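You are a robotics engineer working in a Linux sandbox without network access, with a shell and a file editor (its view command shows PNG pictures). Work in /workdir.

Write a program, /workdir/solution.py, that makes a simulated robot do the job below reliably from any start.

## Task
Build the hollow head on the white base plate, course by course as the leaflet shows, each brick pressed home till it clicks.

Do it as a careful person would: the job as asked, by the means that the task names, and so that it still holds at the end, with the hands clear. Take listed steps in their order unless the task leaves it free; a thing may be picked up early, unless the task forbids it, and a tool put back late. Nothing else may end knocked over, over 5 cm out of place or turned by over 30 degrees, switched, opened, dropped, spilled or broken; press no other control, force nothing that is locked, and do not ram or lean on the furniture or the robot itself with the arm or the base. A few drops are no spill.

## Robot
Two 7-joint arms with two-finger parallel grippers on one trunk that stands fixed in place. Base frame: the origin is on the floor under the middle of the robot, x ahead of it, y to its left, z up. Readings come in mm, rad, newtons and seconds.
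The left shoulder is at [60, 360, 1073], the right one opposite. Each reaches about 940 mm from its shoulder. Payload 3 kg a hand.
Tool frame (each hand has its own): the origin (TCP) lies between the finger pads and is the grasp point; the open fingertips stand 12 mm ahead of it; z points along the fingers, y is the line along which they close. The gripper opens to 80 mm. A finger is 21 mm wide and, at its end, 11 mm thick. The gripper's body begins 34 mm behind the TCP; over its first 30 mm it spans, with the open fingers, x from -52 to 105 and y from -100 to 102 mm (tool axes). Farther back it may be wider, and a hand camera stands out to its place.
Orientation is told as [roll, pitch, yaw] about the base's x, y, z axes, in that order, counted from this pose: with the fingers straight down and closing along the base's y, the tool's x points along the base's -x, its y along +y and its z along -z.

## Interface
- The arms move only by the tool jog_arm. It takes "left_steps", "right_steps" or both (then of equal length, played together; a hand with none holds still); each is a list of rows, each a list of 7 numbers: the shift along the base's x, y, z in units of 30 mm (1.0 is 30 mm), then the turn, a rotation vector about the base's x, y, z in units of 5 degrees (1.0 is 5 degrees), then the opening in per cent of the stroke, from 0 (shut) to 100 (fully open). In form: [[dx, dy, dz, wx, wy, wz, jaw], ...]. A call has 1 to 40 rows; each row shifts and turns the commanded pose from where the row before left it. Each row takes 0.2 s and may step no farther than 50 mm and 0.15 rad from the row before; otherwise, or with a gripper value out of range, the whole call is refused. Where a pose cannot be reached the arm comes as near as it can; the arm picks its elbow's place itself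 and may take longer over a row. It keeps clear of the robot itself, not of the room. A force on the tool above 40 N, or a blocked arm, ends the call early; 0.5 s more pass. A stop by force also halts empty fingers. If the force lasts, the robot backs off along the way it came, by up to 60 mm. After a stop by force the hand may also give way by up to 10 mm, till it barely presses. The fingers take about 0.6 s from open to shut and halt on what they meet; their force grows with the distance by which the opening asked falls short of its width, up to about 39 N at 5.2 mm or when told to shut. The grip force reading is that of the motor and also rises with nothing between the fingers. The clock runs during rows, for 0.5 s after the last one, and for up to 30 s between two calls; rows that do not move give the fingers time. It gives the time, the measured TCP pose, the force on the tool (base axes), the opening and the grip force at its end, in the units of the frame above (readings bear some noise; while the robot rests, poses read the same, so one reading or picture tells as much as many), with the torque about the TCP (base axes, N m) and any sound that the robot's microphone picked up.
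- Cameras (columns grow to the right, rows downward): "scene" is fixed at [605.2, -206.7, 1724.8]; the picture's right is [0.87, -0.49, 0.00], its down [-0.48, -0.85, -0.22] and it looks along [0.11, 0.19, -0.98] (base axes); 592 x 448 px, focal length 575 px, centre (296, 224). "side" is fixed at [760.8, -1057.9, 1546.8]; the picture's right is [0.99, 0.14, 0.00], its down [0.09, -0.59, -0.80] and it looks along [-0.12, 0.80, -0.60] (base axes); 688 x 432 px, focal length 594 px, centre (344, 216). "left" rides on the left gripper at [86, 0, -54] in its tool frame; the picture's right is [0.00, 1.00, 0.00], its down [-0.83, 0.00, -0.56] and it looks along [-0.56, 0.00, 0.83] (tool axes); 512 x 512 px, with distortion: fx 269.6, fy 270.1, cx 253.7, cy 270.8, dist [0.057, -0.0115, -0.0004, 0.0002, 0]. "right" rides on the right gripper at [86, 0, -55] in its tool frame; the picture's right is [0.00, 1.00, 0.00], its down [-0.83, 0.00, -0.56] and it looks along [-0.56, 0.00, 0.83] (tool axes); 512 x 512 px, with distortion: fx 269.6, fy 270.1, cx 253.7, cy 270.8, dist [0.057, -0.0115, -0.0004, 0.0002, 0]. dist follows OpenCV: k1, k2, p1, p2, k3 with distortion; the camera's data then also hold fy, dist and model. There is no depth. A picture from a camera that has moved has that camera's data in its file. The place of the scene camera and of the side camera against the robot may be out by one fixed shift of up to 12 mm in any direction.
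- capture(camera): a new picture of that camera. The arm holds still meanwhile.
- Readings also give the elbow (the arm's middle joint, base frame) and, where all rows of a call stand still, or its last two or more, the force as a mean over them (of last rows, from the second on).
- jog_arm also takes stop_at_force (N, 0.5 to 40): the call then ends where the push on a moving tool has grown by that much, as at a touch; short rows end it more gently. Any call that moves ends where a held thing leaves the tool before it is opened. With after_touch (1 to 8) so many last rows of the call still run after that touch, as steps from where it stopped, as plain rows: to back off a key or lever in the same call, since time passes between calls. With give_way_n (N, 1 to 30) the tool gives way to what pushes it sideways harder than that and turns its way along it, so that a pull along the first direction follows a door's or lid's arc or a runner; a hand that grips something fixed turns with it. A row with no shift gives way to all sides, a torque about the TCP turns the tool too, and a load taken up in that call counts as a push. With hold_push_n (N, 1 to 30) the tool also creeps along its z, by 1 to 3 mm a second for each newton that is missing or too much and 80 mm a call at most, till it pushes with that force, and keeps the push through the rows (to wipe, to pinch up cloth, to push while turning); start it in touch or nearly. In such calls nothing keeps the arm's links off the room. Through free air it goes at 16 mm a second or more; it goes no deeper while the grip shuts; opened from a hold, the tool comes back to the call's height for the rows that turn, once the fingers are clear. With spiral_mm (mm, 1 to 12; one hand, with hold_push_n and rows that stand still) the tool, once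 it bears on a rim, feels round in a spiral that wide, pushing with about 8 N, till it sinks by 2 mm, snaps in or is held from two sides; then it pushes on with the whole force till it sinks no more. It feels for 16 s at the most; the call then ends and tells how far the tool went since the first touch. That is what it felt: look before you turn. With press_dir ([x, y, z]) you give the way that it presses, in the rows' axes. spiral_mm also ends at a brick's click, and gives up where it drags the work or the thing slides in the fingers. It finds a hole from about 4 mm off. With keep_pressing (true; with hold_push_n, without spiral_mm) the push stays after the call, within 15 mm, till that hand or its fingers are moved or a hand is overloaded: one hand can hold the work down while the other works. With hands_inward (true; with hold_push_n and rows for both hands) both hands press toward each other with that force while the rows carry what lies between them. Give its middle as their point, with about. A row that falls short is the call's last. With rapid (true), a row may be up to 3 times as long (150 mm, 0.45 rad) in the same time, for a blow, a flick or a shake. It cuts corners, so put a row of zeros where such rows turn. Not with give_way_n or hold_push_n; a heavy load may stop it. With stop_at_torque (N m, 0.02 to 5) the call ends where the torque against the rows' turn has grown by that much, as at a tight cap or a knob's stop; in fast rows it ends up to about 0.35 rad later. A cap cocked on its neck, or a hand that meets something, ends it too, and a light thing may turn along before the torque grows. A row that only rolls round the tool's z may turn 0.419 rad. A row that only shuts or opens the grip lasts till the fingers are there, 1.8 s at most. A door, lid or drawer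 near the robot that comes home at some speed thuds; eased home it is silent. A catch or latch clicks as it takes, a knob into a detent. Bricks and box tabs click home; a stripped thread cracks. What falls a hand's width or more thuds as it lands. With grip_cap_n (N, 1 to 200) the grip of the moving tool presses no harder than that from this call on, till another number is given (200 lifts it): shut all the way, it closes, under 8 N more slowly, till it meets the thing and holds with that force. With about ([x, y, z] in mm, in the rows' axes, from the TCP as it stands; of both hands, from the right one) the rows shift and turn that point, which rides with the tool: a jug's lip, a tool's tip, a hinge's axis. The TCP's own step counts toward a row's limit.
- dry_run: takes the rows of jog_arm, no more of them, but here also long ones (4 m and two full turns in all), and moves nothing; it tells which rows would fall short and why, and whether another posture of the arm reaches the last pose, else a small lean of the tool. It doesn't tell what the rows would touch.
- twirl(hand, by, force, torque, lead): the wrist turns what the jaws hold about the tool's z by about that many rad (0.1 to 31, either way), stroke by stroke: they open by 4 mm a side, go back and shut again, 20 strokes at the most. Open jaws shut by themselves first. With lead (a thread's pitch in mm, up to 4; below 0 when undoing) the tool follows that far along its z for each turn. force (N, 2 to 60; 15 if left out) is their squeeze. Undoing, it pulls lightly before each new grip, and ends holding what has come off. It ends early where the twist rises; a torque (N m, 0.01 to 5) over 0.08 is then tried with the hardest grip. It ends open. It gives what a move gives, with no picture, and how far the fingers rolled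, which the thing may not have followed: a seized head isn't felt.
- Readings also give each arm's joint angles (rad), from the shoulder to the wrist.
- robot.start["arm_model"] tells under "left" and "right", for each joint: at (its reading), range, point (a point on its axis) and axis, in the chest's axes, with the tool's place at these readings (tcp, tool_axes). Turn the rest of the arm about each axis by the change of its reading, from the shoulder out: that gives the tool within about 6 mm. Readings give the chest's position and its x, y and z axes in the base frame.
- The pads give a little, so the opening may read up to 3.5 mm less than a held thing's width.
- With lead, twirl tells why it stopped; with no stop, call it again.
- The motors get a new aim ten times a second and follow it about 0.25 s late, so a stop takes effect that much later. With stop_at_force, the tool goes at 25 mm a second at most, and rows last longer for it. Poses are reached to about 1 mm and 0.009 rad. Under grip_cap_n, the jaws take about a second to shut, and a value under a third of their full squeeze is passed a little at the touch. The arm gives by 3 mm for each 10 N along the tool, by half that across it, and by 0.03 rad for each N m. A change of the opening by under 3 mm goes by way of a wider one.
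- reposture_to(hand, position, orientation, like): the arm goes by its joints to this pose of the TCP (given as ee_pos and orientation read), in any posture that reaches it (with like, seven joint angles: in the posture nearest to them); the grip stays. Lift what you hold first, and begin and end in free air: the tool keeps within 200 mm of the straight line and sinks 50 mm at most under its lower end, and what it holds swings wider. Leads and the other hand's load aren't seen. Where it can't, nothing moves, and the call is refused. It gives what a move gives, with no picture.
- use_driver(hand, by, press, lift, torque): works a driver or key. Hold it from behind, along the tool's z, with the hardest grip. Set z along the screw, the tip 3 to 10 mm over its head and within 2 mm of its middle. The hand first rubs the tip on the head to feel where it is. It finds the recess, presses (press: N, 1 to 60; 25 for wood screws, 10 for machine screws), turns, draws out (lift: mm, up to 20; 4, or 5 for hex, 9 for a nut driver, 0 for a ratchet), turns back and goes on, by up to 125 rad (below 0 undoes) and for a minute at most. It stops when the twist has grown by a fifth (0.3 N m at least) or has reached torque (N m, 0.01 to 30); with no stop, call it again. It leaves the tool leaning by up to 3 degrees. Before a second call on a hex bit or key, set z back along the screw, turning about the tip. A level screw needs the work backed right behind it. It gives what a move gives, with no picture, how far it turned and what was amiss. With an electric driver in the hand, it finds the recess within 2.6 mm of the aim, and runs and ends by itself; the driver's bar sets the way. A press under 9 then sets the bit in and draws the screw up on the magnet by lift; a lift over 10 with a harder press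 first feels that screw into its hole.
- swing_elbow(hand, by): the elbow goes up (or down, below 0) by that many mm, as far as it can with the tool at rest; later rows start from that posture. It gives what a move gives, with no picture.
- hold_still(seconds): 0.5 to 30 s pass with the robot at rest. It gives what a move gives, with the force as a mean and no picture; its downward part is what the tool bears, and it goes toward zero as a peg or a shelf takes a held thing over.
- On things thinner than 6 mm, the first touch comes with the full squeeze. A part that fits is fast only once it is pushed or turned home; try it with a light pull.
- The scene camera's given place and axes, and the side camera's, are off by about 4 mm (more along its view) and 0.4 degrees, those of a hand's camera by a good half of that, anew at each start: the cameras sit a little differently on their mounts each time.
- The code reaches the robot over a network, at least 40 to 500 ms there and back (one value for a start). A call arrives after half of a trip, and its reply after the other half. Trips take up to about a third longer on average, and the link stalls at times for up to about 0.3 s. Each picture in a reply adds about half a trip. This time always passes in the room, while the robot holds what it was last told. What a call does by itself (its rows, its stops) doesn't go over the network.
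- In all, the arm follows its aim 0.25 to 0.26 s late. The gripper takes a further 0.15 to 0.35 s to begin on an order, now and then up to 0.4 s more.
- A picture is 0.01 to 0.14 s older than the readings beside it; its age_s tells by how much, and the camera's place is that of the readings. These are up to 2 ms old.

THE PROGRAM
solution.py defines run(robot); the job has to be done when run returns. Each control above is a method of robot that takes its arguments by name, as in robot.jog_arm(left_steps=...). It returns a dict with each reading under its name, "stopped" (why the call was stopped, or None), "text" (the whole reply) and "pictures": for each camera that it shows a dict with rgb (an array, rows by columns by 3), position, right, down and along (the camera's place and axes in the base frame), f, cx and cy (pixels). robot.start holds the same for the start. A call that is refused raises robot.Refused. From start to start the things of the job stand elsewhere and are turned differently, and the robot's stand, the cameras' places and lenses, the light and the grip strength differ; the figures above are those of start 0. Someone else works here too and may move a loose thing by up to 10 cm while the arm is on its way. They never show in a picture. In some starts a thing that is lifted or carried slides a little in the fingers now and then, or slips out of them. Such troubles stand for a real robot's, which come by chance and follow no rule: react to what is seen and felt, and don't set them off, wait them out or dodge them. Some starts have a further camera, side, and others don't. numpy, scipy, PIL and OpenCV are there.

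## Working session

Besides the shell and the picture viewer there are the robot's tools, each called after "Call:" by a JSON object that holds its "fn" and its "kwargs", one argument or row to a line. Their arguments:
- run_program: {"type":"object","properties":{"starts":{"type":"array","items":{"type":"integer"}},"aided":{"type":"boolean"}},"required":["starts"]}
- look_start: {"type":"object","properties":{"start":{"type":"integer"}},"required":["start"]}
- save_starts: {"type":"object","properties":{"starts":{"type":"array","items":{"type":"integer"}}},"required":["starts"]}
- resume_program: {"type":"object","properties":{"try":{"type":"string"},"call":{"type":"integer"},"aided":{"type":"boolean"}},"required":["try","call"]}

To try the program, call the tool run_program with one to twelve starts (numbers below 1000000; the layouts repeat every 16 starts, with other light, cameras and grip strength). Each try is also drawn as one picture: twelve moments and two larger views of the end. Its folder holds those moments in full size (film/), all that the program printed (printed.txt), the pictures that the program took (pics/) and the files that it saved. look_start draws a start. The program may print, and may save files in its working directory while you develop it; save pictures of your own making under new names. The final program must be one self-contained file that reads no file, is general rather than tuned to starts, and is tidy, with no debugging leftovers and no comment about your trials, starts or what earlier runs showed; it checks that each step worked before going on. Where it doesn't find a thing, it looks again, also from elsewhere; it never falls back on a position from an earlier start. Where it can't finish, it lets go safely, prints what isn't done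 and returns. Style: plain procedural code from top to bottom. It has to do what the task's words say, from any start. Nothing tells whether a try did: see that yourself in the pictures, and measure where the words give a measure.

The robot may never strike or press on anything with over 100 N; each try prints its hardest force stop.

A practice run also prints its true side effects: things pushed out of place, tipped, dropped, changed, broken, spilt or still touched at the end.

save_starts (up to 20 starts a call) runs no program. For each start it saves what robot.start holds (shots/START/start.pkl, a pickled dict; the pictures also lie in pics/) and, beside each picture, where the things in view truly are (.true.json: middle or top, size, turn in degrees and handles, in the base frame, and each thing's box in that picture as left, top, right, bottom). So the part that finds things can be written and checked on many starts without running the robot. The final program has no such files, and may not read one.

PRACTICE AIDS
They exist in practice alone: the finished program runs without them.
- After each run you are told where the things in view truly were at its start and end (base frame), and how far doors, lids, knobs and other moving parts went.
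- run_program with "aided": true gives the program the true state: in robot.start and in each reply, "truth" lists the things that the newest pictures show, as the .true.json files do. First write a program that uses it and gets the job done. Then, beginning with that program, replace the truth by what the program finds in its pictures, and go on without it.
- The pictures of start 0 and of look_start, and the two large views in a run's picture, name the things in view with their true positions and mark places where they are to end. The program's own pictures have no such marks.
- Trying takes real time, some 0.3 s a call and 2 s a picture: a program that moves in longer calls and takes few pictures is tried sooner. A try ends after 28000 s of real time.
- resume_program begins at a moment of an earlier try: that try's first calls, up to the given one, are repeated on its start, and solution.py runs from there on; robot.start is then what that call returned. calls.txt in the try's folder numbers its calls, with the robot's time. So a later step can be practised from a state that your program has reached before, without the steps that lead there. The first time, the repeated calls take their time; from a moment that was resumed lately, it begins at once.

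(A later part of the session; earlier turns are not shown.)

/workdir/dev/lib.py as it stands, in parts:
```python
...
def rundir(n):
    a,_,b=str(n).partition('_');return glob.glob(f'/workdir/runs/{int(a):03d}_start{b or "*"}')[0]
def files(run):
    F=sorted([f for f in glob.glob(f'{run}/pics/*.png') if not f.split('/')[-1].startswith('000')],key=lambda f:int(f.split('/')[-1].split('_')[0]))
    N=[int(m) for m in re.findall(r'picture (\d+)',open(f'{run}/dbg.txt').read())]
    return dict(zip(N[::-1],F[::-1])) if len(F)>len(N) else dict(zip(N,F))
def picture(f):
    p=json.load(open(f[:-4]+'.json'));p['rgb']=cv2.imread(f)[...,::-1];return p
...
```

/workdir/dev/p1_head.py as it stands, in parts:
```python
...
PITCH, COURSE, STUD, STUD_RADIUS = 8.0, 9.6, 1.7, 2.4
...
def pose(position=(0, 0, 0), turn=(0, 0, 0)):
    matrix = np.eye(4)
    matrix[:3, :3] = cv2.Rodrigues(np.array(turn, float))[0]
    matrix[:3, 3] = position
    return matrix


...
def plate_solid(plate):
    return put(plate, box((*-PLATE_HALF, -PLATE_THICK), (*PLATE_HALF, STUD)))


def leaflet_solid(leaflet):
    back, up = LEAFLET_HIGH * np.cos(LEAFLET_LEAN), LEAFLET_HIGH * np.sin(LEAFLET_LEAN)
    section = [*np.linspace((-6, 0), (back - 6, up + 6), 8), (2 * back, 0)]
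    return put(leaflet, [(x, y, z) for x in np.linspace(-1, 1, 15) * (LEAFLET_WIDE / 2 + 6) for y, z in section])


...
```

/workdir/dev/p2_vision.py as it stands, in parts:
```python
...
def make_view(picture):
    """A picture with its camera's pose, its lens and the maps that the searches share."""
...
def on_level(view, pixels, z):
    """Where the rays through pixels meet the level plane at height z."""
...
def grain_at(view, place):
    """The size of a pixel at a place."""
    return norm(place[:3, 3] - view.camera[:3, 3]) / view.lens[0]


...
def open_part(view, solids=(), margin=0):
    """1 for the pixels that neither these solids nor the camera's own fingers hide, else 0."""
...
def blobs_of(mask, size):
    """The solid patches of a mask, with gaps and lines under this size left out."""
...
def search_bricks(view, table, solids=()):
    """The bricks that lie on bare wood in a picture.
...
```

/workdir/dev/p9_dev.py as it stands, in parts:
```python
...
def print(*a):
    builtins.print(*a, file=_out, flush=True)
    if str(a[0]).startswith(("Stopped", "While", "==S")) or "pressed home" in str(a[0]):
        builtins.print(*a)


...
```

```bash
cd /workdir/dev; cat p5_build.py
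```

```text
# ---------------------------------------------------------------- taking bricks

def build_grips(job, part, along, height):
    """The grips, with the fingers straight down and across the brick, from which a part can be set."""
    return [SimpleNamespace(hand=job.hand, width=2 * PITCH, least=13, spare=6, flip=0,
                            pose=level(0, 0, 0, turn) @ pose((along, 0, height)))
            for turn in np.arange(0, 6, np.pi / 2 if part.length == 2 else np.pi)]


def carry_grips(job, brick):
    """All grips that will do to carry a brick elsewhere, the surest first.

    For a toppled brick those come first from which a flip of the wrist sets it upright.
    """
    points, grips = put(brick.pose, brick_points(brick.length)), []
    leans = [(tilt, 0) for tilt in (0, 12, -12, 22, 30, 37)]
    leans += [(-12, 49), (0, 37), (37, -49), (25, -37)] if brick.pose[2, 2] < 0.8 else []
    for across in np.vstack([brick.pose[:3, :3].T, -brick.pose[:3, :3].T]):
        if abs(across[2]) > 0.6:
            continue
        frame = level(*points.mean(0)[:2], 0, np.arctan2(-across[0], across[1]))
        x, y, z = put(inv(frame), points).T
        for hand, (tilt, flip), skew, out, side, depth in itertools.product(
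                HANDS, leans, (0, 18, -18), (0, x.max() - 5, x.max() + 1), (1, -1), (8.3, 5.5)):
            lean, askew = np.radians((tilt, skew))
            place = (frame @ level(side * out, 0, z[abs(x - side * out) < 7].max() - depth, askew)
                     @ pose((0, 0, FINGERTIP * np.cos(lean) + 10.5 * abs(np.sin(lean))), (0, lean, 0)))
            upright = (pose(turn=np.radians(flip) * place[:3, 1]) @ brick.pose)[2, 2]
            cost = (abs(tilt) + abs(flip) + 2 * abs(skew) + 28 * (out / x.max()) ** 2 - 8 * depth + y.max() / 2
                    + 20 * (hand != job.hand) - 300 * min(upright, 0.65))
            grips.append((cost, SimpleNamespace(hand=hand, width=2 * y.max() + 22 * abs(np.sin(askew)), least=7, spare=0,
                                                flip=np.radians(flip), pose=inv(brick.pose) @ place)))
    return [grip for _, grip in sorted(grips, key=lambda pair: pair[0])]


def choose_grip(job, brick, grips):
    """The first grip for which there is reach and room, with the opening to go down with, or None."""
    for grip in grips:
        place = brick.pose @ grip.pose
        if min(leeway(job, grip.hand, raised(place, by)) for by in (0, CRUISE - LOW_GRIP)) > grip.spare:
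            for play in (18, 12, 7):
                if finger_room(job, place, grip.width + play, brick) > (2.5 if play > 7 else 1):
                    return grip, grip.width + play
    return None


def holds(job, hand):
    return job.opening[hand] == 0 and job.reading[hand + "_opening"] > 6


def footing(place, brick, flip):
    """The level frame on which a brick held from a pose stands when the wrist has flipped, in the hand's frame."""
    flipped = place @ pose(turn=(0, flip, 0))
    lying = flipped @ inv(place) @ brick.pose
    points = put(lying, brick_points(brick.length))
    lowest = min(points[:, 2].min(), put(flipped, grid((-10.5, 10.5), [0], [-FINGERTIP]))[:, 2].min() - 2)
    return inv(flipped) @ level(*points.mean(0)[:2], lowest, np.arctan2(lying[1, 0], lying[0, 0]))


def grab(job, brick, grips):
    """Grips a brick whose pose is known and takes it off the list; tells whether a hand holds it."""
    choice = choose_grip(job, brick, grips)
    if choice is None:
        return False
    grip, opening = choice
    hand, place = grip.hand, brick.pose @ grip.pose
    job.opening[hand] = opening
    if reach_with(job, hand, raised(place, CRUISE - LOW_GRIP)) and feel_to(job, hand, place):
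        settle(job, hand, place, 1.0)
        if grip.least < set_jaws(job, hand, 0) < grip.width + 3:
            job.loose = [other for other in job.loose if other is not brick]
            job.load = SimpleNamespace(hand=hand, brick=brick, pose=footing(tool(job, hand), brick, grip.flip), source=place)
            print("  gripped", hand, opening, job.reading[hand + "_opening"], job.reading[hand + "_grip_force"], job.load.pose[:3, 3], grip.flip)  #DBG
            return True
        print("  missed", job.reading[hand + "_opening"])  #DBG
        set_jaws(job, hand, opening)
    lift(job, hand)
    note_stray(job, brick, brick.pose, 30)
    return False


def pick(job, brick, grips):
    """Looks at a listed brick from close by and grips it; tells whether a hand holds it."""
    grips = sorted(grips, key=lambda grip: grip.spare and abs(wrapped(
        yaw_of(brick.pose @ grip.pose) - bearing(job, grip.hand, brick.pose))))
    grip, opening = choose_grip(job, brick, grips)
    job.opening[grip.hand] = opening
    seen = inspect(job, brick, grip.hand, raised(brick.pose @ grip.pose, CRUISE - LOW_GRIP))
    if seen is None:
        note_stray(job, brick, brick.pose, 20)
    if seen is None or (seen.colour, seen.length) != (brick.colour, brick.length):
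        return False
    period = np.pi / 2 if seen.length == 2 else np.pi
    seen.pose = level(*seen.pose[:3, 3], yaw_of(brick.pose) + wrapped(yaw_of(seen.pose) - yaw_of(brick.pose), period))
    return grab(job, seen, grips)


def on_table(job, point):
    """Whether a point lies between the places where the bricks and the plate lay."""
    return cv2.pointPolygonTest(job.ground, tuple(point[:2]), True) > 10


def free_spots(job, near):
    """Places on the table between the bricks and the plate, the roomy and near ones first."""
    low, high = job.ground.min(0), job.ground.max(0)
    spots = grid(np.arange(low[0], high[0], 12), np.arange(low[1], high[1], 12), [job.table])
    spots = spots[[on_table(job, spot) for spot in spots]]
    room = thing_gaps(job, spots)
    costs = norm(spots - near, axis=1) + 12 * (55 - room).clip(0)
    return [spots[index] for index in np.argsort(costs) if room[index] > 30]


def resting_places(job):
    """Poses of the hand from which the held brick can be let go on the table and be taken by the builder."""
    hand, brick, held = job.load.hand, job.load.brick, job.load.pose
    here, opening = tool(job, hand), job.reading[hand + "_opening"] + 12
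    facing = yaw_of(here) - yaw_of(inv(held)) - bearing(job, hand, here)
    grips = [build_grips(job, brick, along, LOW_GRIP) for along in (-8, 0, 8)]
    for spot, turn in itertools.product(free_spots(job, (here @ held)[:3, 3]), (0, 0.7, -0.7, 1.4, -1.4)):
        laid = SimpleNamespace(pose=level(*spot, bearing(job, hand, pose(spot)) + facing + turn))
        place, over = laid.pose @ inv(held), level(*spot + (0, 0, LOW_GRIP), bearing(job, job.hand, laid.pose))
        if (all(leeway(job, hand, raised(place, by)) > 5 and leeway(job, job.hand, raised(over, by)) > 20
                for by in (0, CRUISE - LOW_GRIP))
                and finger_room(job, place, opening, None) > 1 and all(choose_grip(job, laid, some) for some in grips)):
            yield place
    yield job.load.source


def put_down(job):
    """Lays the held brick where the builder can take it, and goes elsewhere if something is in the way."""
    hand, brick, blocked = job.load.hand, job.load.brick, []
    opening = max(job.reading[hand + "_opening"] + 12, 26)
    for place in resting_places(job) if holds(job, hand) else ():
        if any(apart(place, other) < 45 for other in blocked) and place is not job.load.source:
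            continue
        print("  put down at", place[:3, 3])  #DBG
        if travel(job, hand, raised(place, CRUISE - LOW_GRIP)) and holds(job, hand):
            feel_to(job, hand, raised(place, 0.3))
        if tool(job, hand)[2, 3] - place[2, 3] < 7 or not holds(job, hand):
            break
        blocked.append(place)
    if holds(job, hand):
        rest = tool(job, hand) @ job.load.pose
        brick.pose = level(*rest[:2, 3], job.table, yaw_of(rest))
        job.loose.append(brick)
    else:
        print("  lost it", tool(job, hand)[:3, 3])  #DBG
        note_stray(job, brick, tool(job, hand), 80)
    set_jaws(job, hand, opening)
    job.load = None
    lift(job, hand)


def rescue(job, stray):
    """Looks for a brick that has fallen or that lies awkwardly, and lays it on a free spot."""
    stray.pose = locate(job, stray)
    if stray.pose is not None and grab(job, stray, carry_grips(job, stray)):
        put_down(job)


def take(job, part, along, height):
    """Gets a brick for a part into the builder's fingers, by way of a free spot if need be."""
    grips, searches = build_grips(job, part, along, height), 0
    for _ in range(20):
        bricks = listed(job, part)
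        ready = next((brick for brick in bricks if choose_grip(job, brick, grips)), None)
        if job.strays:
            rescue(job, job.strays.pop())
        elif ready:
            if pick(job, ready, grips):
                return
        elif bricks:
            other_grips = carry_grips(job, bricks[0])
            if choose_grip(job, bricks[0], other_grips) is None:
                print("  no grip for", bricks[0].pose[:2, 3])  #DBG
                job.loose = [other for other in job.loose if other is not bricks[0]]
            elif pick(job, bricks[0], other_grips):
                put_down(job)
        elif searches < 3:
            print("  sweep")  #DBG
            search(job, part)
            searches += 1
        else:
            break
    raise Trouble(f"no {part.colour} 2 x {part.length} brick could be taken")


# ---------------------------------------------------------------- setting bricks

def neighbour_sides(job, part):
    """For each brick of its course that a part touches, the direction away from it in the plate's frame."""
    def half(other):
        return abs(seat_of(other)[:2, :2]) @ brick_half(other.length)

    sides = []
    for other in job.built:
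        offset = (seat_of(part) - seat_of(other))[:2, 3]
        gaps = abs(offset) - half(part) - half(other)
        if other.course == part.course and gaps.max() < 1:
            sides.append(np.sign(offset) * (gaps > 0))
    return sides


def refit_plate(job, view):
    """Brings the plate's pose up to date with a picture of the builder's; gives the pose as seen, or None."""
    solids = [leaflet_solid(job.leaflet)]
    if job.load:
        solids.append(put(tool(job, job.hand) @ job.load.pose, brick_corners(job.load.brick.length)))
    edges = fit_plate(view, job.plate, np.array([5, 5, 1, 0.01, 0.01, 0.05]), job.built, solids)
    if edges is None:
        return None
    job.plate = level(*edges.pose[:2, 3], job.plate[2, 3], yaw_of(edges.pose))
    return edges.pose


def sight(job, part, attempt):
    """Finds the plate anew and measures the held brick; tells whether it still lies as it was gripped.

    Where it seems to have shifted, two pictures with different things behind it have to agree.
    """
    hand, shifts = job.hand, []
    for ahead, aside in np.roll(((50, 0), (30, 35), (30, -35), (0, 0), (60, 30), (10, -20)), -attempt, 0):
        yaw = yaw_of(job.plate @ seat_of(part) @ inv(job.load.pose))
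        place = view_pose(job, ahead, CRUISE - PLATE_THICK, yaw, aside=aside)
        there = holds(job, hand) and leeway(job, hand, place) > 0 and travel(job, hand, place)
        if not there or not holds(job, hand):
            continue
        view = look(job, hand)
        if refit_plate(job, view) is None:
            find_plate_again(job)
            continue
        shift = near_end(view, tool(job, hand) @ job.load.pose, part.length)
        print("  plate", job.plate[:2, 3], np.degrees(yaw_of(job.plate)).round(2), "end", shift)  #DBG
        if abs(shift) < 1 or any(abs(shift - other) < 0.3 for other in shifts):
            job.load.pose = job.load.pose @ pose((shift + job.bias[0], 0, 0))
            return abs(shift) < 2 and leeway(job, hand, job.plate @ seat_of(part) @ inv(job.load.pose)) > -4
        shifts.append(shift)
        if len(shifts) == 3:
            break
    return False


def seat_offset(job, part):
    """The held brick's shift and turn from its seat, as a new picture shows them, or None."""
    plate = refit_plate(job, look(job, job.hand))
    if plate is None or not holds(job, job.hand):
        return None
    off = step_between(plate @ seat_of(part), tool(job, job.hand) @ job.load.pose)
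    print("    off", off[:3] @ tool(job, job.hand)[:3, :3], off[3:] * 1e3, force(job, job.hand), job.plate[:2, 3])  #DBG
    return off


def touch_beside(job, part, away, height):
    """Rests the held brick on studs beside its seat, which shows how high it lies in the fingers.

    Gives its offset from the seat, or None where it comes to rest at another height.
    """
    hand = job.hand
    goal = pose(away + (0, 0, height)) @ job.plate @ seat_of(part) @ inv(job.load.pose)
    if not travel(job, hand, raised(goal, job.table + CRUISE - goal[2, 3])) or not feel_to(job, hand, raised(goal, 2)):
        return None
    for count in range(5):
        jog(job, hand, [np.array([0, 0, -0.5 if count else -1.5, 0, 0, 0])] * 2, 3)
        if force(job, hand)[2] > 1.2:
            break
    off = seat_offset(job, part)
    if off is None or abs(off[2] - height) > 1.3:
        return None
    ray = job.mount[:3, 3] - put(job.load.pose, (-brick_half(part.length)[0], 0, 0))
    cure = np.array([ray[0] / ray[2], 0, 1]) * (height - off[2])
    job.load.pose = pose(cure) @ job.load.pose
    off[:3] += tool(job, hand)[:3, :3] @ cure
    return off


def seek(job, part, off, height, sinks):
    """Lifts the held brick and lands it again round its seat, till it sinks under a height; gives its offset or None.

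    The arm moves in steps coarser than the play of the studs, so this takes a few landings.
    """
    hand, aim = job.hand, None
    for along, across in SEEK:
        push = np.array([0, 0, GIVE * max(force(job, hand)[2], 0)])
        new_aim = tool(job, hand)[:3, :3] @ (along, across, 0) + (0, 0, height - 1.5)
        shift = new_aim - (off[:3] - push if aim is None else 0.4 * aim + 0.6 * (off[:3] - push))
        hop, aim = 1.6 + push[2], new_aim
        up, over = np.array([0, 0, 1, 0, 0, 0]), np.r_[shift[:2], 0, -0.6 * off[3:]]
        if not jog(job, hand, [hop * up, 0 * up, over, 0 * up] + [(shift[2] - hop) / 2 * up] * 2, 3):
            return None
        off = seat_offset(job, part)
        if off is None or off[2] < height - sinks:
            return off
    return None


def press_on_top(job, part):
    """Presses a brick that lies loose on its place with the shut fingertips; tells whether it clicked."""
    hand = job.hand
    top = level(*(job.plate @ seat_of(part))[:3, 3] + (0, 0, COURSE + STUD + FINGERTIP), yaw_of(tool(job, hand)))
    job.goal = top  #DBG
    follow(job, hand, way_between(job, hand, tool(job, hand), raised(top, 8), 10))
    set_jaws(job, hand, 0)
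    settle(job, hand, raised(top, 2.5), 0.7)
    return press(job, hand, 36)


def set_between(job, part):
    """Feeds a brick, held by its top, into the gap between two others and presses it home from above."""
    hand = job.hand
    off = touch_beside(job, part, 3.5 * job.plate[:3, 0], COURSE + STUD)
    off = None if off is None else seek(job, part, off, COURSE, 0.7)
    if off is None:
        return False
    place = raised(tool(job, hand), -off[2])
    feel_to(job, hand, raised(place, 3.2))
    seat_offset(job, part)  #DBG
    set_jaws(job, hand, 24)
    job.load = None
    feel_to(job, hand, raised(place, -1))
    set_jaws(job, hand, 14.5)
    set_jaws(job, hand, 24)
    look(job, hand)  #DBG
    if press_on_top(job, part):
        return True
    raise Trouble("the brick between the eyes did not click")


def set_on_studs(job, part, away):
    """Sets the held brick on its studs and presses it home; tells whether it clicked.

    Where it slides in the fingers first, the fingertips press it from above. If that fails too, it is gripped again.
    """
    hand = job.hand
    off = touch_beside(job, part, 2.2 * job.plate[:3, :2] @ np.sign(away), STUD)
    off = None if off is None else seek(job, part, off, STUD, 0.2)
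    job.goal = job.plate @ seat_of(part) @ inv(job.load.pose)  #DBG
    if off is None:
        return False
    place = tool(job, hand)
    clicked = press(job, hand, 36)
    set_jaws(job, hand, 22)
    if clicked or press_on_top(job, part):
        job.bias -= 0.4 * off[:3] @ place[:3, :2]
        print("  clicked; bias", job.bias)  #DBG
        job.load = None
        return True
    print("  regrip")  #DBG
    feel_to(job, hand, raised(tool(job, hand), 6))
    set_jaws(job, hand, 22)
    feel_to(job, hand, place)
    set_jaws(job, hand, 0)
    return False


def find_plate_again(job):
    """Finds the plate from well above, once it has been moved."""
    for height in (190, 310):
        if search_from(job, height, [job.plate[2, 3]]) is not None:
            return
    raise Trouble("the base plate is gone")


def make_room(job):
    """Where the builder cannot get at all seats, drags the plate the shortest way to a place where it can."""
    if seat_leeway(job, job.hand, job.plate) > 0:
        return
    steps = np.arange(-120, 121, 12)
    grab = job.plate @ seat_of(job.built[-1]) @ pose((0, 0, COURSE)) if job.built else job.plate
    for shift in sorted(grid(steps, steps, [0]), key=norm)[1:]:
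        if not on_table(job, job.plate[:3, 3] + shift) or seat_leeway(job, job.hand, pose(shift) @ job.plate) < 12:
            continue
        for hand, turn in itertools.product(by_preference(job), (0, 0.6, -0.6, 1.2, -1.2)):
            start = level(*grab[:3, 3] + (0, 0, STUD + FINGERTIP), bearing(job, hand, grab) + turn)
            if min(leeway(job, hand, pose(by) @ start) for by in ((0, 0, 0), (0, 0, 50), shift)) < 0:
                continue
            print("  make room", shift, hand, turn)  #DBG
            job.opening[hand] = 0
            if reach_with(job, hand, raised(start, 30)) and feel_to(job, hand, raised(start, 2)):
                follow(job, hand, way_between(job, hand, tool(job, hand), raised(start, -3), 2), 2)
                print("  pressing", force(job, hand))  #DBG
                jog(job, hand, [np.r_[shift, 0, 0, 0] / 20] * 20)
            lift(job, hand)
            job.opening[hand] = 30
            job.plate = pose(shift) @ job.plate
            return find_plate_again(job)


def build(job, part):
    """Takes a brick for a part of the plan and sets it, with new tries where that fails."""
    hand, sides = job.hand, neighbour_sides(job, part)
    away = sum(sides) if sides else np.array([part.x, part.y])
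    for _ in range(6):
        make_room(job)
        turn = max((0, np.pi), key=lambda turn: -abs(wrapped(yaw_of(job.plate @ seat_of(part)) + turn - bearing(job, hand, job.plate)))
                   + min(leeway(job, hand, job.plate @ seat_of(part) @ level(0, 0, LOW_GRIP, turn)), 0))
        take(job, part, part.grip * np.cos(turn), LOW_GRIP if away.any() else HIGH_GRIP)
        held = job.load.pose
        job.load.pose = pose((held[0, 3], job.bias[1], held[2, 3]), (0, turn_of(held @ level(0, 0, 0, -yaw_of(held)))[1], 0))
        seat = SimpleNamespace(**{**vars(part), "way": part.way + np.degrees(turn)})
        for attempt in range(2):
            if not sight(job, seat, attempt):
                break
            done = set_on_studs(job, seat, away) if away.any() else set_between(job, seat)
            lift(job, hand)
            if done:
                job.built.append(part)
                return
        put_down(job)
    raise Trouble(f"a {part.colour} 2 x {part.length} brick would not click")


def run(robot):
    chest = pose(robot.start["chest position"])
    chest[:3, :3] = np.transpose(robot.start["chest axes"])
    job = SimpleNamespace(
        robot=robot, reading=robot.start, clicks=0, opening=dict.fromkeys(HANDS, STROKE),
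        shoulder={hand: put(chest, robot.start["arm_model"][hand]["point"][1]) for hand in HANDS},
        hand=None, mount=None, lens=None, shifts={}, plate=None, table=0.0, leaflet=None, ground=[],
        loose=[], strays=[], built=[], load=None, bias=np.zeros(2))
    job.aim = {hand: tool(job, hand) for hand in HANDS}
    DEV(job)  #DBG
    try:
        survey(job) if not job.built and job.mount is None else None
        for part in PLAN[len(job.built):]:
            MARK(job, part)  #DBG
            build(job, part)
    except (Trouble, robot.Refused) as trouble:
        print(f"Stopped: {trouble}.")
    try:
        if job.load:
            put_down(job)
        for hand in HANDS:
            park(job, hand)
    except (Trouble, robot.Refused) as trouble:
        print(f"While clearing away: {trouble}.")
    MARK(job, None)  #DBG
    for part in PLAN[len(job.built):]:
        print(f"Not done: step {part.step}, {part.colour} 2 x {part.length} brick.")
    print(f"{len(job.built)} of {len(PLAN)} bricks are pressed home.")
```

```bash
cd /workdir/dev; cat p9_dev.py; cat lib.py; cat ev.sh; cat st.py; cat show.py; cat w5.py; ls
```

```text
import pickle, builtins, time, re, random as _random
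np.set_printoptions(linewidth=220, suppress=True, precision=2)
_lines = []
_out = open("dbg.txt", "w")


def print(*a):
    builtins.print(*a, file=_out, flush=True)
    if str(a[0]).startswith(("Stopped", "While", "==S")) or "pressed home" in str(a[0]):
        builtins.print(*a)


class Counter:
    def __init__(self, robot):
        self._r, self.n = robot, 0

    def __getattr__(self, name):
        f = getattr(self._r, name)
        if name in ("start", "Refused"):
            return f

        def call(*a, **k):
            self.n += 1
            if self.n - _last[0] > 420:
                _last[0] = self.n
                raise Trouble("dev: too many calls for one part")
            if name == "jog_arm" and _armed and _job[0].load and holds(_job[0], _job[0].load.hand):
                key = _job[0].load.hand + "_steps"
                rows = k.get(key, [])
                if _armed[0] < len(rows):
                    at = _armed.pop()
                    k[key] = rows[:at] + [row[:6] + [50] for row in (rows + [[0] * 7] * 3)[at:at + 3]]
                    f(**k)
                    r = dict(f(**{key: [[0] * 6 + [50]] * 2}))
                    r = dict(f(**{key: [[0] * 7] * 4}))
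                    r["stopped"] = "dev drop"
                    return r
                _armed[0] -= len(rows)
            r = f(*a, **k)
            if name == "capture" and "truth" in r:
                _truth[0] = r["truth"]
                _truths[self.n] = r["truth"]
            if name == "capture":
                _shots.append((self.n, k["camera"], {a: b for a, b in _job[0].reading.items() if a != "pictures"}, _job[0].mount, _job[0].lens))
                print("  picture", self.n, k["camera"])
            return r
        return call


_shots, _job, _last = [], [], [0]


LEFT, _armed, _truth, _truths, _dropped = [], [], [[]], {}, set()
_sight = sight


def sight(job, part, attempt):
    _armed.clear()
    if DROP and len(job.built) not in _dropped and len(job.built) >= DROP[1]:
        _dropped.add(len(job.built))
        if _random.random() < DROP[0]:
            _armed.append(_random.randint(DROP[2], DROP[3]))
    return _sight(job, part, attempt)


def STRAY(job, stray, views):
    ns = [s[0] for s in _shots[-len(views):]]
    T = {(t["name"], tuple(t["centre"])): t for n in ns for t in _truths.get(n, [])}
    T = [t for t in T.values() if "brick" in t["name"] and stray.colour in t["name"] and norm(t["centre"][:2] - stray.pose[:2, 3]) < stray.doubt + 30
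         and all(norm(t["centre"] - put(job.plate @ seat_of(p), (0, 0, 5.6))) > 2.5 for p in job.built)]
    print("  stray", job.robot.n, stray.colour, stray.length, stray.pose[:2, 3], "views", ns, "truth", [(t["centre"], t["size"][0], t["yaw"], t["tilt"]) for t in T])
    pickle.dump(({k: v for k, v in vars(job).items() if k not in ("robot", "reading")}, stray, ns, T), open(f"stray{job.robot.n}.pkl", "wb"))
    pickle.dump(_shots, open("shots.pkl", "wb"))


def DEV(job):
    _job.append(job)
    job.robot = Counter(job.robot)
    if RESUME:
        for k, v in pickle.loads(bytes.fromhex(RESUME)).items():
            setattr(job, k, v)
        job.aim = {hand: tool(job, hand) for hand in HANDS}


def MARK(job, part):
    if part is None:
        print("left", len(LEFT), np.percentile(norm(np.array(LEFT)[:, :3], axis=1), [50, 90, 99]), np.mean(LEFT, 0)[:3])
        return pickle.dump(_shots, open("shots.pkl", "wb"))
    _last[0] = job.robot.n
    print("== part", len(job.built), part.colour, part.length, "call", job.robot.n, "t", job.reading["t"], "loose", len(job.loose), time.strftime("%H:%M:%S"))
    pickle.dump({k: v for k, v in vars(job).items() if k not in ("robot", "reading")}, open(f"state{len(job.built)}.pkl", "wb"))
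    pickle.dump(_shots, open("shots.pkl", "wb"))
    if len(job.built) >= LIMIT:
        raise Trouble("limit")
import pickle,sys,json,glob,re
for _p in ('p1_head','p2_vision','p3_motion','p4_find','p5_build'): exec(open(f'/workdir/dev/{_p}.py').read())
np.set_printoptions(linewidth=200,suppress=True,precision=2)
def rundir(n):
    a,_,b=str(n).partition('_');return glob.glob(f'/workdir/runs/{int(a):03d}_start{b or "*"}')[0]
def files(run):
    F=sorted([f for f in glob.glob(f'{run}/pics/*.png') if not f.split('/')[-1].startswith('000')],key=lambda f:int(f.split('/')[-1].split('_')[0]))
    N=[int(m) for m in re.findall(r'picture (\d+)',open(f'{run}/dbg.txt').read())]
    return dict(zip(N[::-1],F[::-1])) if len(F)>len(N) else dict(zip(N,F))
def picture(f):
    p=json.load(open(f[:-4]+'.json'));p['rgb']=cv2.imread(f)[...,::-1];return p
def shot(run,n):
    for k,c,r,m,l in pickle.load(open(f'{run}/shots.pkl','rb')):
        if k==n:
            v=make_view(picture(files(run)[n]));H=None
            if c in HANDS:
                H=tool(SimpleNamespace(reading=r),c);v.fingers=[put(H,s) for s in finger_solids(r[c+'_opening'])]
                if m is not None and c==pickle.load(open(f'{run}/state0.pkl','rb'))['hand']: v.camera,v.lens=H@m,l
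            return v,H,r
#!/bin/bash
# ev.sh RUN : incidents per try
for r in /workdir/runs/$(printf %03d ${1%%_*})_start$( [[ $1 == *_* ]] && echo ${1##*_} || echo '*'); do echo "$(basename $r): $(grep -E "^== part|^   ! st|lost|missed|not there|no way|no grip|sweep|put down|make room|Stopped|While|regrip|short|pressed home|thud" $r/dbg.txt | sed -E 's/== part ([0-9]+).*/[\1]/; s/.*limit at 40.*click/F40c/; s/.*limit at 40.*/F40/; s/.*! stopped.*as was asked.*/touch/; s/ *put down.*/put/; s/ *short.*/short/; s/ *not there/gone/' | tr '\n' ' ' | sed -E 's/(\[[0-9]+\] )+(\[[0-9]+\] )/\2/g' | cut -c1-700)"; done
import sys,re,glob,numpy as np
# per part: pecks, last force before click, force after click
for r in sorted(sum([glob.glob(f'/workdir/runs/{int(a.split("_")[0]):03d}_start{a.split("_")[1] if "_" in a else "*"}') for a in sys.argv[1:]],[])):
    T=open(r+'/dbg.txt').read().split('== part ')[1:];out=[]
    for p in T:
        n=len(re.findall(r'\n    off ',p));F=[float(x.split()[-1]) for x in re.findall(r'\n    press .*\[(.*?)\]',p)]
        out.append(f"{n}:{'/'.join(str(int(f)) for f in F[-2:])}"+('!' if 'limit at 40' in p else ''))
    print(r.split('/')[-1],' '.join(out),re.findall(r'bias (.*)',''.join(T))[-1:])
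exec(open('/workdir/dev/lib.py').read())
# show.py run n n n ... [crop=x0,y0,w]
run=rundir(sys.argv[1]);F=files(run);crop=[a for a in sys.argv if a.startswith('crop=')];I=[]
for a in sys.argv[2:]:
    if a.isdigit():
        i=cv2.imread(F[int(a)])
        if crop: x,y,w=map(int,crop[0][5:].split(','));i=i[y:y+w,x:x+w]
        i=cv2.resize(i,(512,512),interpolation=cv2.INTER_CUBIC);cv2.putText(i,a,(5,25),0,.8,(0,0,255),2);I.append(i)
        if 'blue' in sys.argv: I.append(cv2.cvtColor(np.clip(i[...,0]*2.,0,255).astype('u1'),cv2.COLOR_GRAY2BGR))
c=min(len(I),4 if len(I) in(4,7,8) or len(I)>9 else 3)
I+=[I[0]*0]*(-len(I)%c)
cv2.imwrite('/workdir/view/a.png',np.vstack([np.hstack(I[k:k+c]) for k in range(0,len(I),c)]))
exec(open('/workdir/dev/lib.py').read())
# w5.py RUN[_START][:call] ... [pic]  : refit the strays offline
rows=[];W=70;_fit=fit_stray
for a in sys.argv:
    if '=' in a: exec(a)
for arg in [a for a in sys.argv[1:] if a[0].isdigit()]:
  rn,_,only=arg.partition(':')
  for run in ([rundir(rn)] if '_' in rn else sorted(glob.glob(f'/workdir/runs/{int(rn):03d}_*'))):
    for f in sorted(glob.glob(f'{run}/stray{only or "*"}.pkl'),key=lambda f:int(re.findall(r'(\d+).pkl',f)[0])):
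        st,s,ns,T=pickle.load(open(f,'rb'));job=SimpleNamespace(**st)
        views=[shot(run,n)[0] for n in ns];look_round=lambda job,spot:views;STRAY=lambda *a:0;keep=[]
        fit_stray=lambda v,signs,*a:(keep.extend(signs),_fit(v,signs,*a))[1]
        tag=f"{run.split('/')[-1].replace('_start','_').lstrip('0')}:{ns[-1]}";print(tag,s.colour,s.length,'built',len(job.built),[(t['centre'],t['yaw'],t['tilt']) for t in T],end='')
        P=locate(job,s)
        if 'true' in sys.argv and T: P=level(*T[0]['centre'][:2],T[0]['centre'][2]-5.6,np.radians(T[0]['yaw']))
        if 'pic' in sys.argv:
            top,bot=[],[]
            for v,g in list(zip(views,keep))[:7]:
                c=project(v,(P if P is not None else s.pose)[:3,3]).clip(W,511-W).astype(int);sl=np.s_[c[1]-W:c[1]+W,c[0]-W:c[0]+W]
                im=cv2.resize((255*(v.rgb[...,::-1][sl]/255)**.7).astype('u1'),(280,280),interpolation=cv2.INTER_CUBIC)
                gg=cv2.cvtColor(cv2.resize((128+100*g[sl]).astype('u1'),(280,280),interpolation=cv2.INTER_NEAREST),cv2.COLOR_GRAY2BGR)
                if P is not None:
                    h=cv2.convexHull(((project(v,put(P,brick_corners(s.length)))-(c-W)+.25)*140/W).round().astype(np.int32));cv2.polylines(gg,[h],True,(0,0,255),1)
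                top.append(im);bot.append(gg)
            cv2.putText(top[0],tag,(5,20),0,.7,(0,0,255),2)
            for r in ((top,bot) if 'raw' not in sys.argv else (top,)): rows.append(np.hstack(r+[r[0]*0]*(7-len(r))))
if rows: cv2.imwrite('/workdir/view/a.png',np.vstack(rows))
e0.py
e1.py
ed.py
ev.sh
lib.py
mk.py
mkx.py
old
p1_head.py
p2_vision.py
p3_motion.py
p4_find.py
p5_build.py
p9_dev.py
rect_leaf.py
show.py
st.py
t0.py
t1.py
t2.py
t3.py
t4.py
t5.py
t6.py
t7.py
t8.py
t9.py
truth.py
u1.py
u2.py
u3.py
u4.py
u5.py
u6.py
u7.py
u8.py
u9.py
v0.py
v1.py
w1.py
w2.py
w3.py
w4.py
w5.py
x0.py
x1.py
x2.py
x3.py
xb.py
```

```bash
cd /workdir/dev; cat > y0.py <<'E'
exec(open('/workdir/dev/lib.py').read())
run=rundir('23_34');st=SimpleNamespace(**pickle.load(open(run+'/state0.pkl','rb')))
F=files(run);print(list(F.items())[:3])
n=list(F)[0]
v=make_view(picture(F[n]));v.camera=pose(st.shifts['scene'])@v.camera
print(v.wood, st.shifts, st.table)
solids=[plate_solid(st.plate),leaflet_solid(st.leaflet)]
B=search_bricks(v,st.table,solids);print(len(B))
view=v
seen = open_part(view, solids) > 0
wood = ((abs(view.warmth - view.wood) < 0.2) & (view.light > 3.9) & seen).astype(np.float32)
weight = cv2.GaussianBlur(wood, (0, 0), 12) + 1e-4
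warmer = view.warmth - (cv2.GaussianBlur(view.warmth * wood, (0, 0), 12) + 1e-4 * view.wood) / weight
lighter = view.light - (cv2.GaussianBlur(view.light * wood, (0, 0), 12) + 1e-4 * 5) / weight
bare = (abs(view.warmth - view.wood) < 0.14) & (view.light > np.average(view.light, weights=wood + 1e-9) - 0.9)
black = (warmer < -0.25) | ((lighter < -0.85) & (warmer < 0.25))
yellow = (warmer > 0.27) & (lighter > -1.1)
g=lambda m:cv2.cvtColor((m*255).astype('u1'),cv2.COLOR_GRAY2BGR)
cv2.imwrite('/workdir/view/a.png',np.vstack([np.hstack([v.rgb[...,::-1].astype('u1'),g(bare)]),np.hstack([g(black&seen),g(binary_fill_holes(black&seen))])]))
E
python3 y0.py
```

```text
[(3, '/workdir/runs/023_start34/pics/004_scene.png'), (4, '/workdir/runs/023_start34/pics/005_side.png'), (6, '/workdir/runs/023_start34/pics/008_left.png')]
0.54 {'scene': array([ 8.73, -1.07,  0.  ]), 'side': array([ 2.73, -7.07,  0.  ])} 739.7400318800944
0
```

View /workdir/view/a.png

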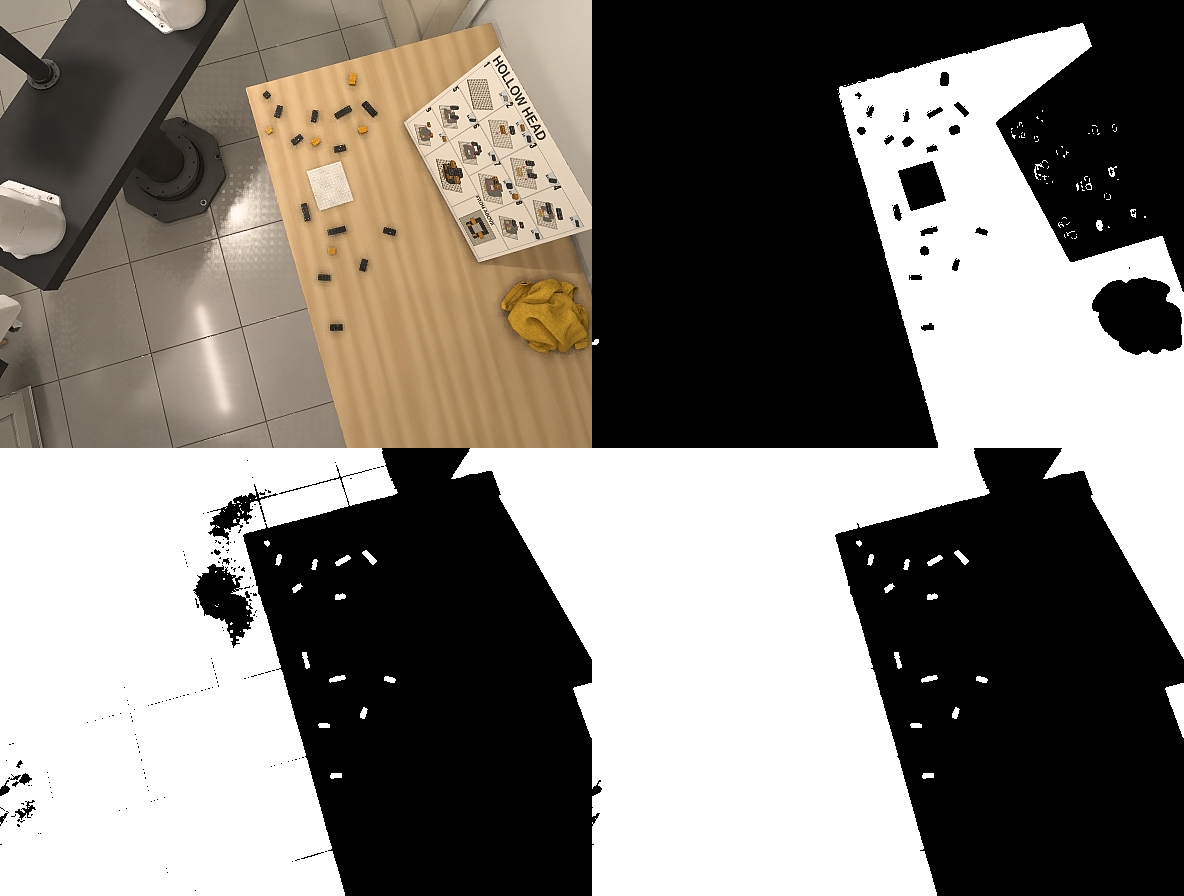

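```bash
cd /workdir/dev; cat >> y0.py <<'E'
print(v.camera[:3,3],v.lens, grain_at(v,st.plate))
for blob in blobs_of(black&seen,3):
    outline = cv2.convexHull(cv2.findNonZero(blob.astype(np.uint8)))[:, 0].astype(np.float32)
    middle, sides, _ = cv2.minAreaRect(on_level(view, outline, st.table + COURSE / 2)[:, :2].astype(np.float32))
    print(np.round(middle),np.round(sides),grain_at(view, pose((*middle, st.table))))
for r in sorted(glob.glob('/workdir/runs/02[13]_*')):
    try: st=SimpleNamespace(**pickle.load(open(r+'/state0.pkl','rb')))
    except: continue
    o=[]
    for f in sorted(glob.glob(r+'/pics/000_s*.png')):
        v=make_view(picture(f));o.append(round(grain_at(v,st.plate),2))
    print(r,o,len(st.loose))
E
python3 y0.py
```

```text
[(3, '/workdir/runs/023_start34/pics/004_scene.png'), (4, '/workdir/runs/023_start34/pics/005_side.png'), (6, '/workdir/runs/023_start34/pics/008_left.png')]
0.54 {'scene': array([ 8.73, -1.07,  0.  ]), 'side': array([ 2.73, -7.07,  0.  ])} 739.7400318800944
0
[ 712.63 -136.27 1805.4 ] [408.6 408.6 296.  224.    0.    0.    0.    0.    0. ] 2.6712251889679988
[1006.  586.] [382. 593.] 3.231186307537886
[665. 348.] [16. 45.] 2.8667116016832423
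[456. 222.] [14. 28.] 2.822261916797616
[607. 304.] [44. 14.] 2.8335488092519574
[546. 257.] [11. 28.] 2.809474354578144
[537. 175.] [28. 14.] 2.751009302559985
[651. 212.] [27. 14.] 2.7479270822277733
[654.  17.] [13. 43.] 2.6390186502825306
[749.  14.] [41. 13.] 2.6355449564135816
[869.  80.] [28. 14.] 2.6889090876145687
[1341.  259.] [ 44. 137.] 3.177982687044415
[852. -31.] [16. 26.] 2.642892187948102
[ 779. -107.] [26. 10.] 2.6141082233535653
[ 866. -204.] [28. 12.] 2.640246484627615
/workdir/runs/021_start0 [np.float64(1.72), np.float64(2.12)] 18
/workdir/runs/021_start1 [np.float64(2.18), np.float64(2.9)] 18
/workdir/runs/021_start10 [np.float64(1.62), np.float64(1.82)] 18
/workdir/runs/021_start11 [np.float64(2.02), np.float64(1.78)] 18
/workdir/runs/021_start15 [np.float64(1.85), np.float64(2.13)] 18
/workdir/runs/021_start2 [np.float64(2.07), np.float64(1.95)] 18
/workdir/runs/021_start4 [np.float64(1.81), np.float64(1.95)] 18
/workdir/runs/021_start6 [np.float64(1.95), np.float64(1.72)] 18
/workdir/runs/021_start7 [np.float64(1.72), np.float64(1.67)] 16
/workdir/runs/021_start8 [np.float64(1.77), np.float64(1.68)] 18
/workdir/runs/021_start9 [np.float64(1.78), np.float64(1.59)] 18
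/workdir/runs/023_start16 [np.float64(2.21), np.float64(2.16)] 18
/workdir/runs/023_start17 [np.float64(2.12), np.float64(1.52)] 18
/workdir/runs/023_start20 [np.float64(1.66), np.float64(1.7)] 18
/workdir/runs/023_start23 [np.float64(1.64), np.float64(1.72)] 16
/workdir/runs/023_start24 [np.float64(1.69), np.float64(1.79)] 18
/workdir/runs/023_start25 [np.float64(1.74), np.float64(2.18)] 18
/workdir/runs/023_start26 [np.float64(1.75), np.float64(1.58)] 18
/workdir/runs/023_start27 [np.float64(1.9), np.float64(1.66)] 18
/workdir/runs/023_start34 [np.float64(2.67), np.float64(1.93)] 0
/workdir/runs/023_start45 [np.float64(1.6), np.float64(1.6)] 16
```

```bash
cd /workdir/dev; cat x3.py; ls /workdir/shots | tr '\n' ' '; ls old
```

```text
def run(robot):
    chest = pose(robot.start["chest position"])
    chest[:3, :3] = np.transpose(robot.start["chest axes"])
    job = SimpleNamespace(
        robot=robot, reading=robot.start, clicks=0, opening=dict.fromkeys(HANDS, STROKE),
        shoulder={hand: put(chest, robot.start["arm_model"][hand]["point"][1]) for hand in HANDS},
        hand=None, mount=None, lens=None, shifts={}, plate=level(332, -324, 743), table=740.0, leaflet=None, ground=[],
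        loose=[], strays=[], built=[], load=None, bias=np.zeros(2))
    job.aim = {hand: tool(job, hand) for hand in HANDS}
    for hand in HANDS:
        park(job, hand)
    job.opening["left"] = 20
    def show(tag):
        r = job.reading
        print(tag, r["left_ee_pos"], r["left_elbow"], r["left_joint angles"], r["stopped"], re.findall("out of reach.*", r["text"]))
    def dry(goal):
        poses = way_between(job, "left", job.aim["left"], goal, 15)
        steps = [step_between(*p) for p in zip([job.aim["left"]] + poses, poses)]
        rows = [[*s[:3] / 30, *np.degrees(s[3:]) / 5, 25] for s in steps]
        print("dry", robot.dry_run(left_steps=np.array(rows).tolist())["text"][:500])
    def go(goal):
        print("go", goal[:3, 3], travel(job, "left", goal)); show("  ")
    def repost(place, like):
        try:
            job.reading = robot.reposture_to(hand="left", position=place[:3, 3].tolist(), orientation=[0, 0, float(yaw_of(place))], like=like)
            job.aim["left"] = tool(job, "left"); show("reposture"); print(job.reading["t"])
        except robot.Refused as e:
            print("refused", e)
    y = np.radians(-46)
    A, B = level(367, -365, 815, y), level(355, -311, 815, y)
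    go(level(403, -239, 817, y)); go(A); dry(B); go(B); go(level(305, -324, 815, y))
    b = bearing(job, "left", A)
    U = level(*job.shoulder["left"] + (620 * np.cos(b), 620 * np.sin(b), 40), y)
    go(U)
    q = job.reading["left_joint angles"]
    repost(U, [b - 0.4, -0.25, 2.7, *q[3:]] if abs(q[2]) < 1.6 else [b, 0.25, 0, *q[3:]])
    go(level(403, -239, 817, y)); go(A); dry(B); go(B)
    job.reading = robot.swing_elbow(hand="left", by=300); show("swing"); job.aim["left"] = tool(job, "left")
    dry(B); go(B); go(level(305, -324, 815, y))
    go(U)
    q = job.reading["left_joint angles"]
    repost(U, [b - 0.4, -0.25, 2.7, *q[3:]] if abs(q[2]) < 1.6 else [b, 0.25, 0, *q[3:]])
    go(level(403, -239, 817, y)); go(A); dry(B); go(B); go(level(305, -324, 815, y))
    park(job, "left"); show("parked")
    go(level(403, -239, 817, y)); go(A); dry(B); go(B)
0 1 10 11 12 13 14 15 2 3 4 5 6 7 8 9 p1_head.py
p2_match.py
p2_vision.py
r21
r23
u7_match.py
```

Call:
{"fn": "save_starts", "kwargs": {
  "starts": [100,101,102,103,104,105,106,107,108,109,110,111,112,113,114,115,116,117,118,119]
}}

```text
shots/100: start.pkl, pics/000_scene.true.json, pics/000_right.true.json, pics/000_left.true.json, pics/000_side.true.json
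shots/101: start.pkl, pics/000_scene.true.json, pics/000_right.true.json, pics/000_left.true.json, pics/000_side.true.json
shots/102: start.pkl, pics/000_scene.true.json, pics/000_right.true.json, pics/000_left.true.json, pics/000_side.true.json
shots/103: start.pkl, pics/000_scene.true.json, pics/000_right.true.json, pics/000_left.true.json, pics/000_side.true.json
shots/104: start.pkl, pics/000_scene.true.json, pics/000_right.true.json, pics/000_left.true.json, pics/000_side.true.json
shots/105: start.pkl, pics/000_scene.true.json, pics/000_right.true.json, pics/000_left.true.json, pics/000_side.true.json
shots/106: start.pkl, pics/000_scene.true.json, pics/000_right.true.json, pics/000_left.true.json, pics/000_side.true.json
shots/107: start.pkl, pics/000_scene.true.json, pics/000_right.true.json, pics/000_left.true.json, pics/000_side.true.json
shots/108: start.pkl, pics/000_scene.true.json, pics/000_right.true.json, pics/000_left.true.json, pics/000_side.true.json
shots/109: start.pkl, pics/000_scene.true.json, pics/000_right.true.json, pics/000_left.true.json, pics/000_side.true.json
shots/110: start.pkl, pics/000_scene.true.json, pics/000_right.true.json, pics/000_left.true.json, pics/000_side.true.json
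shots/111: start.pkl, pics/000_scene.true.json, pics/000_right.true.json, pics/000_left.true.json, pics/000_side.true.json
shots/112: start.pkl, pics/000_scene.true.json, pics/000_right.true.json, pics/000_left.true.json, pics/000_side.true.json
shots/113: start.pkl, pics/000_scene.true.json, pics/000_right.true.json, pics/000_left.true.json, pics/000_side.true.json
shots/114: start.pkl, pics/000_scene.true.json, pics/000_right.true.json, pics/000_left.true.json, pics/000_side.true.json
shots/115: start.pkl, pics/000_scene.true.json, pics/000_right.true.json, pics/000_left.true.json, pics/000_side.true.json
shots/116: start.pkl, pics/000_scene.true.json, pics/000_right.true.json, pics/000_left.true.json, pics/000_side.true.json
shots/117: start.pkl, pics/000_scene.true.json, pics/000_right.true.json, pics/000_left.true.json, pics/000_side.true.json
shots/118: start.pkl, pics/000_scene.true.json, pics/000_right.true.json, pics/000_left.true.json, pics/000_side.true.json
shots/119: start.pkl, pics/000_scene.true.json, pics/000_right.true.json, pics/000_left.true.json, pics/000_side.true.json
```

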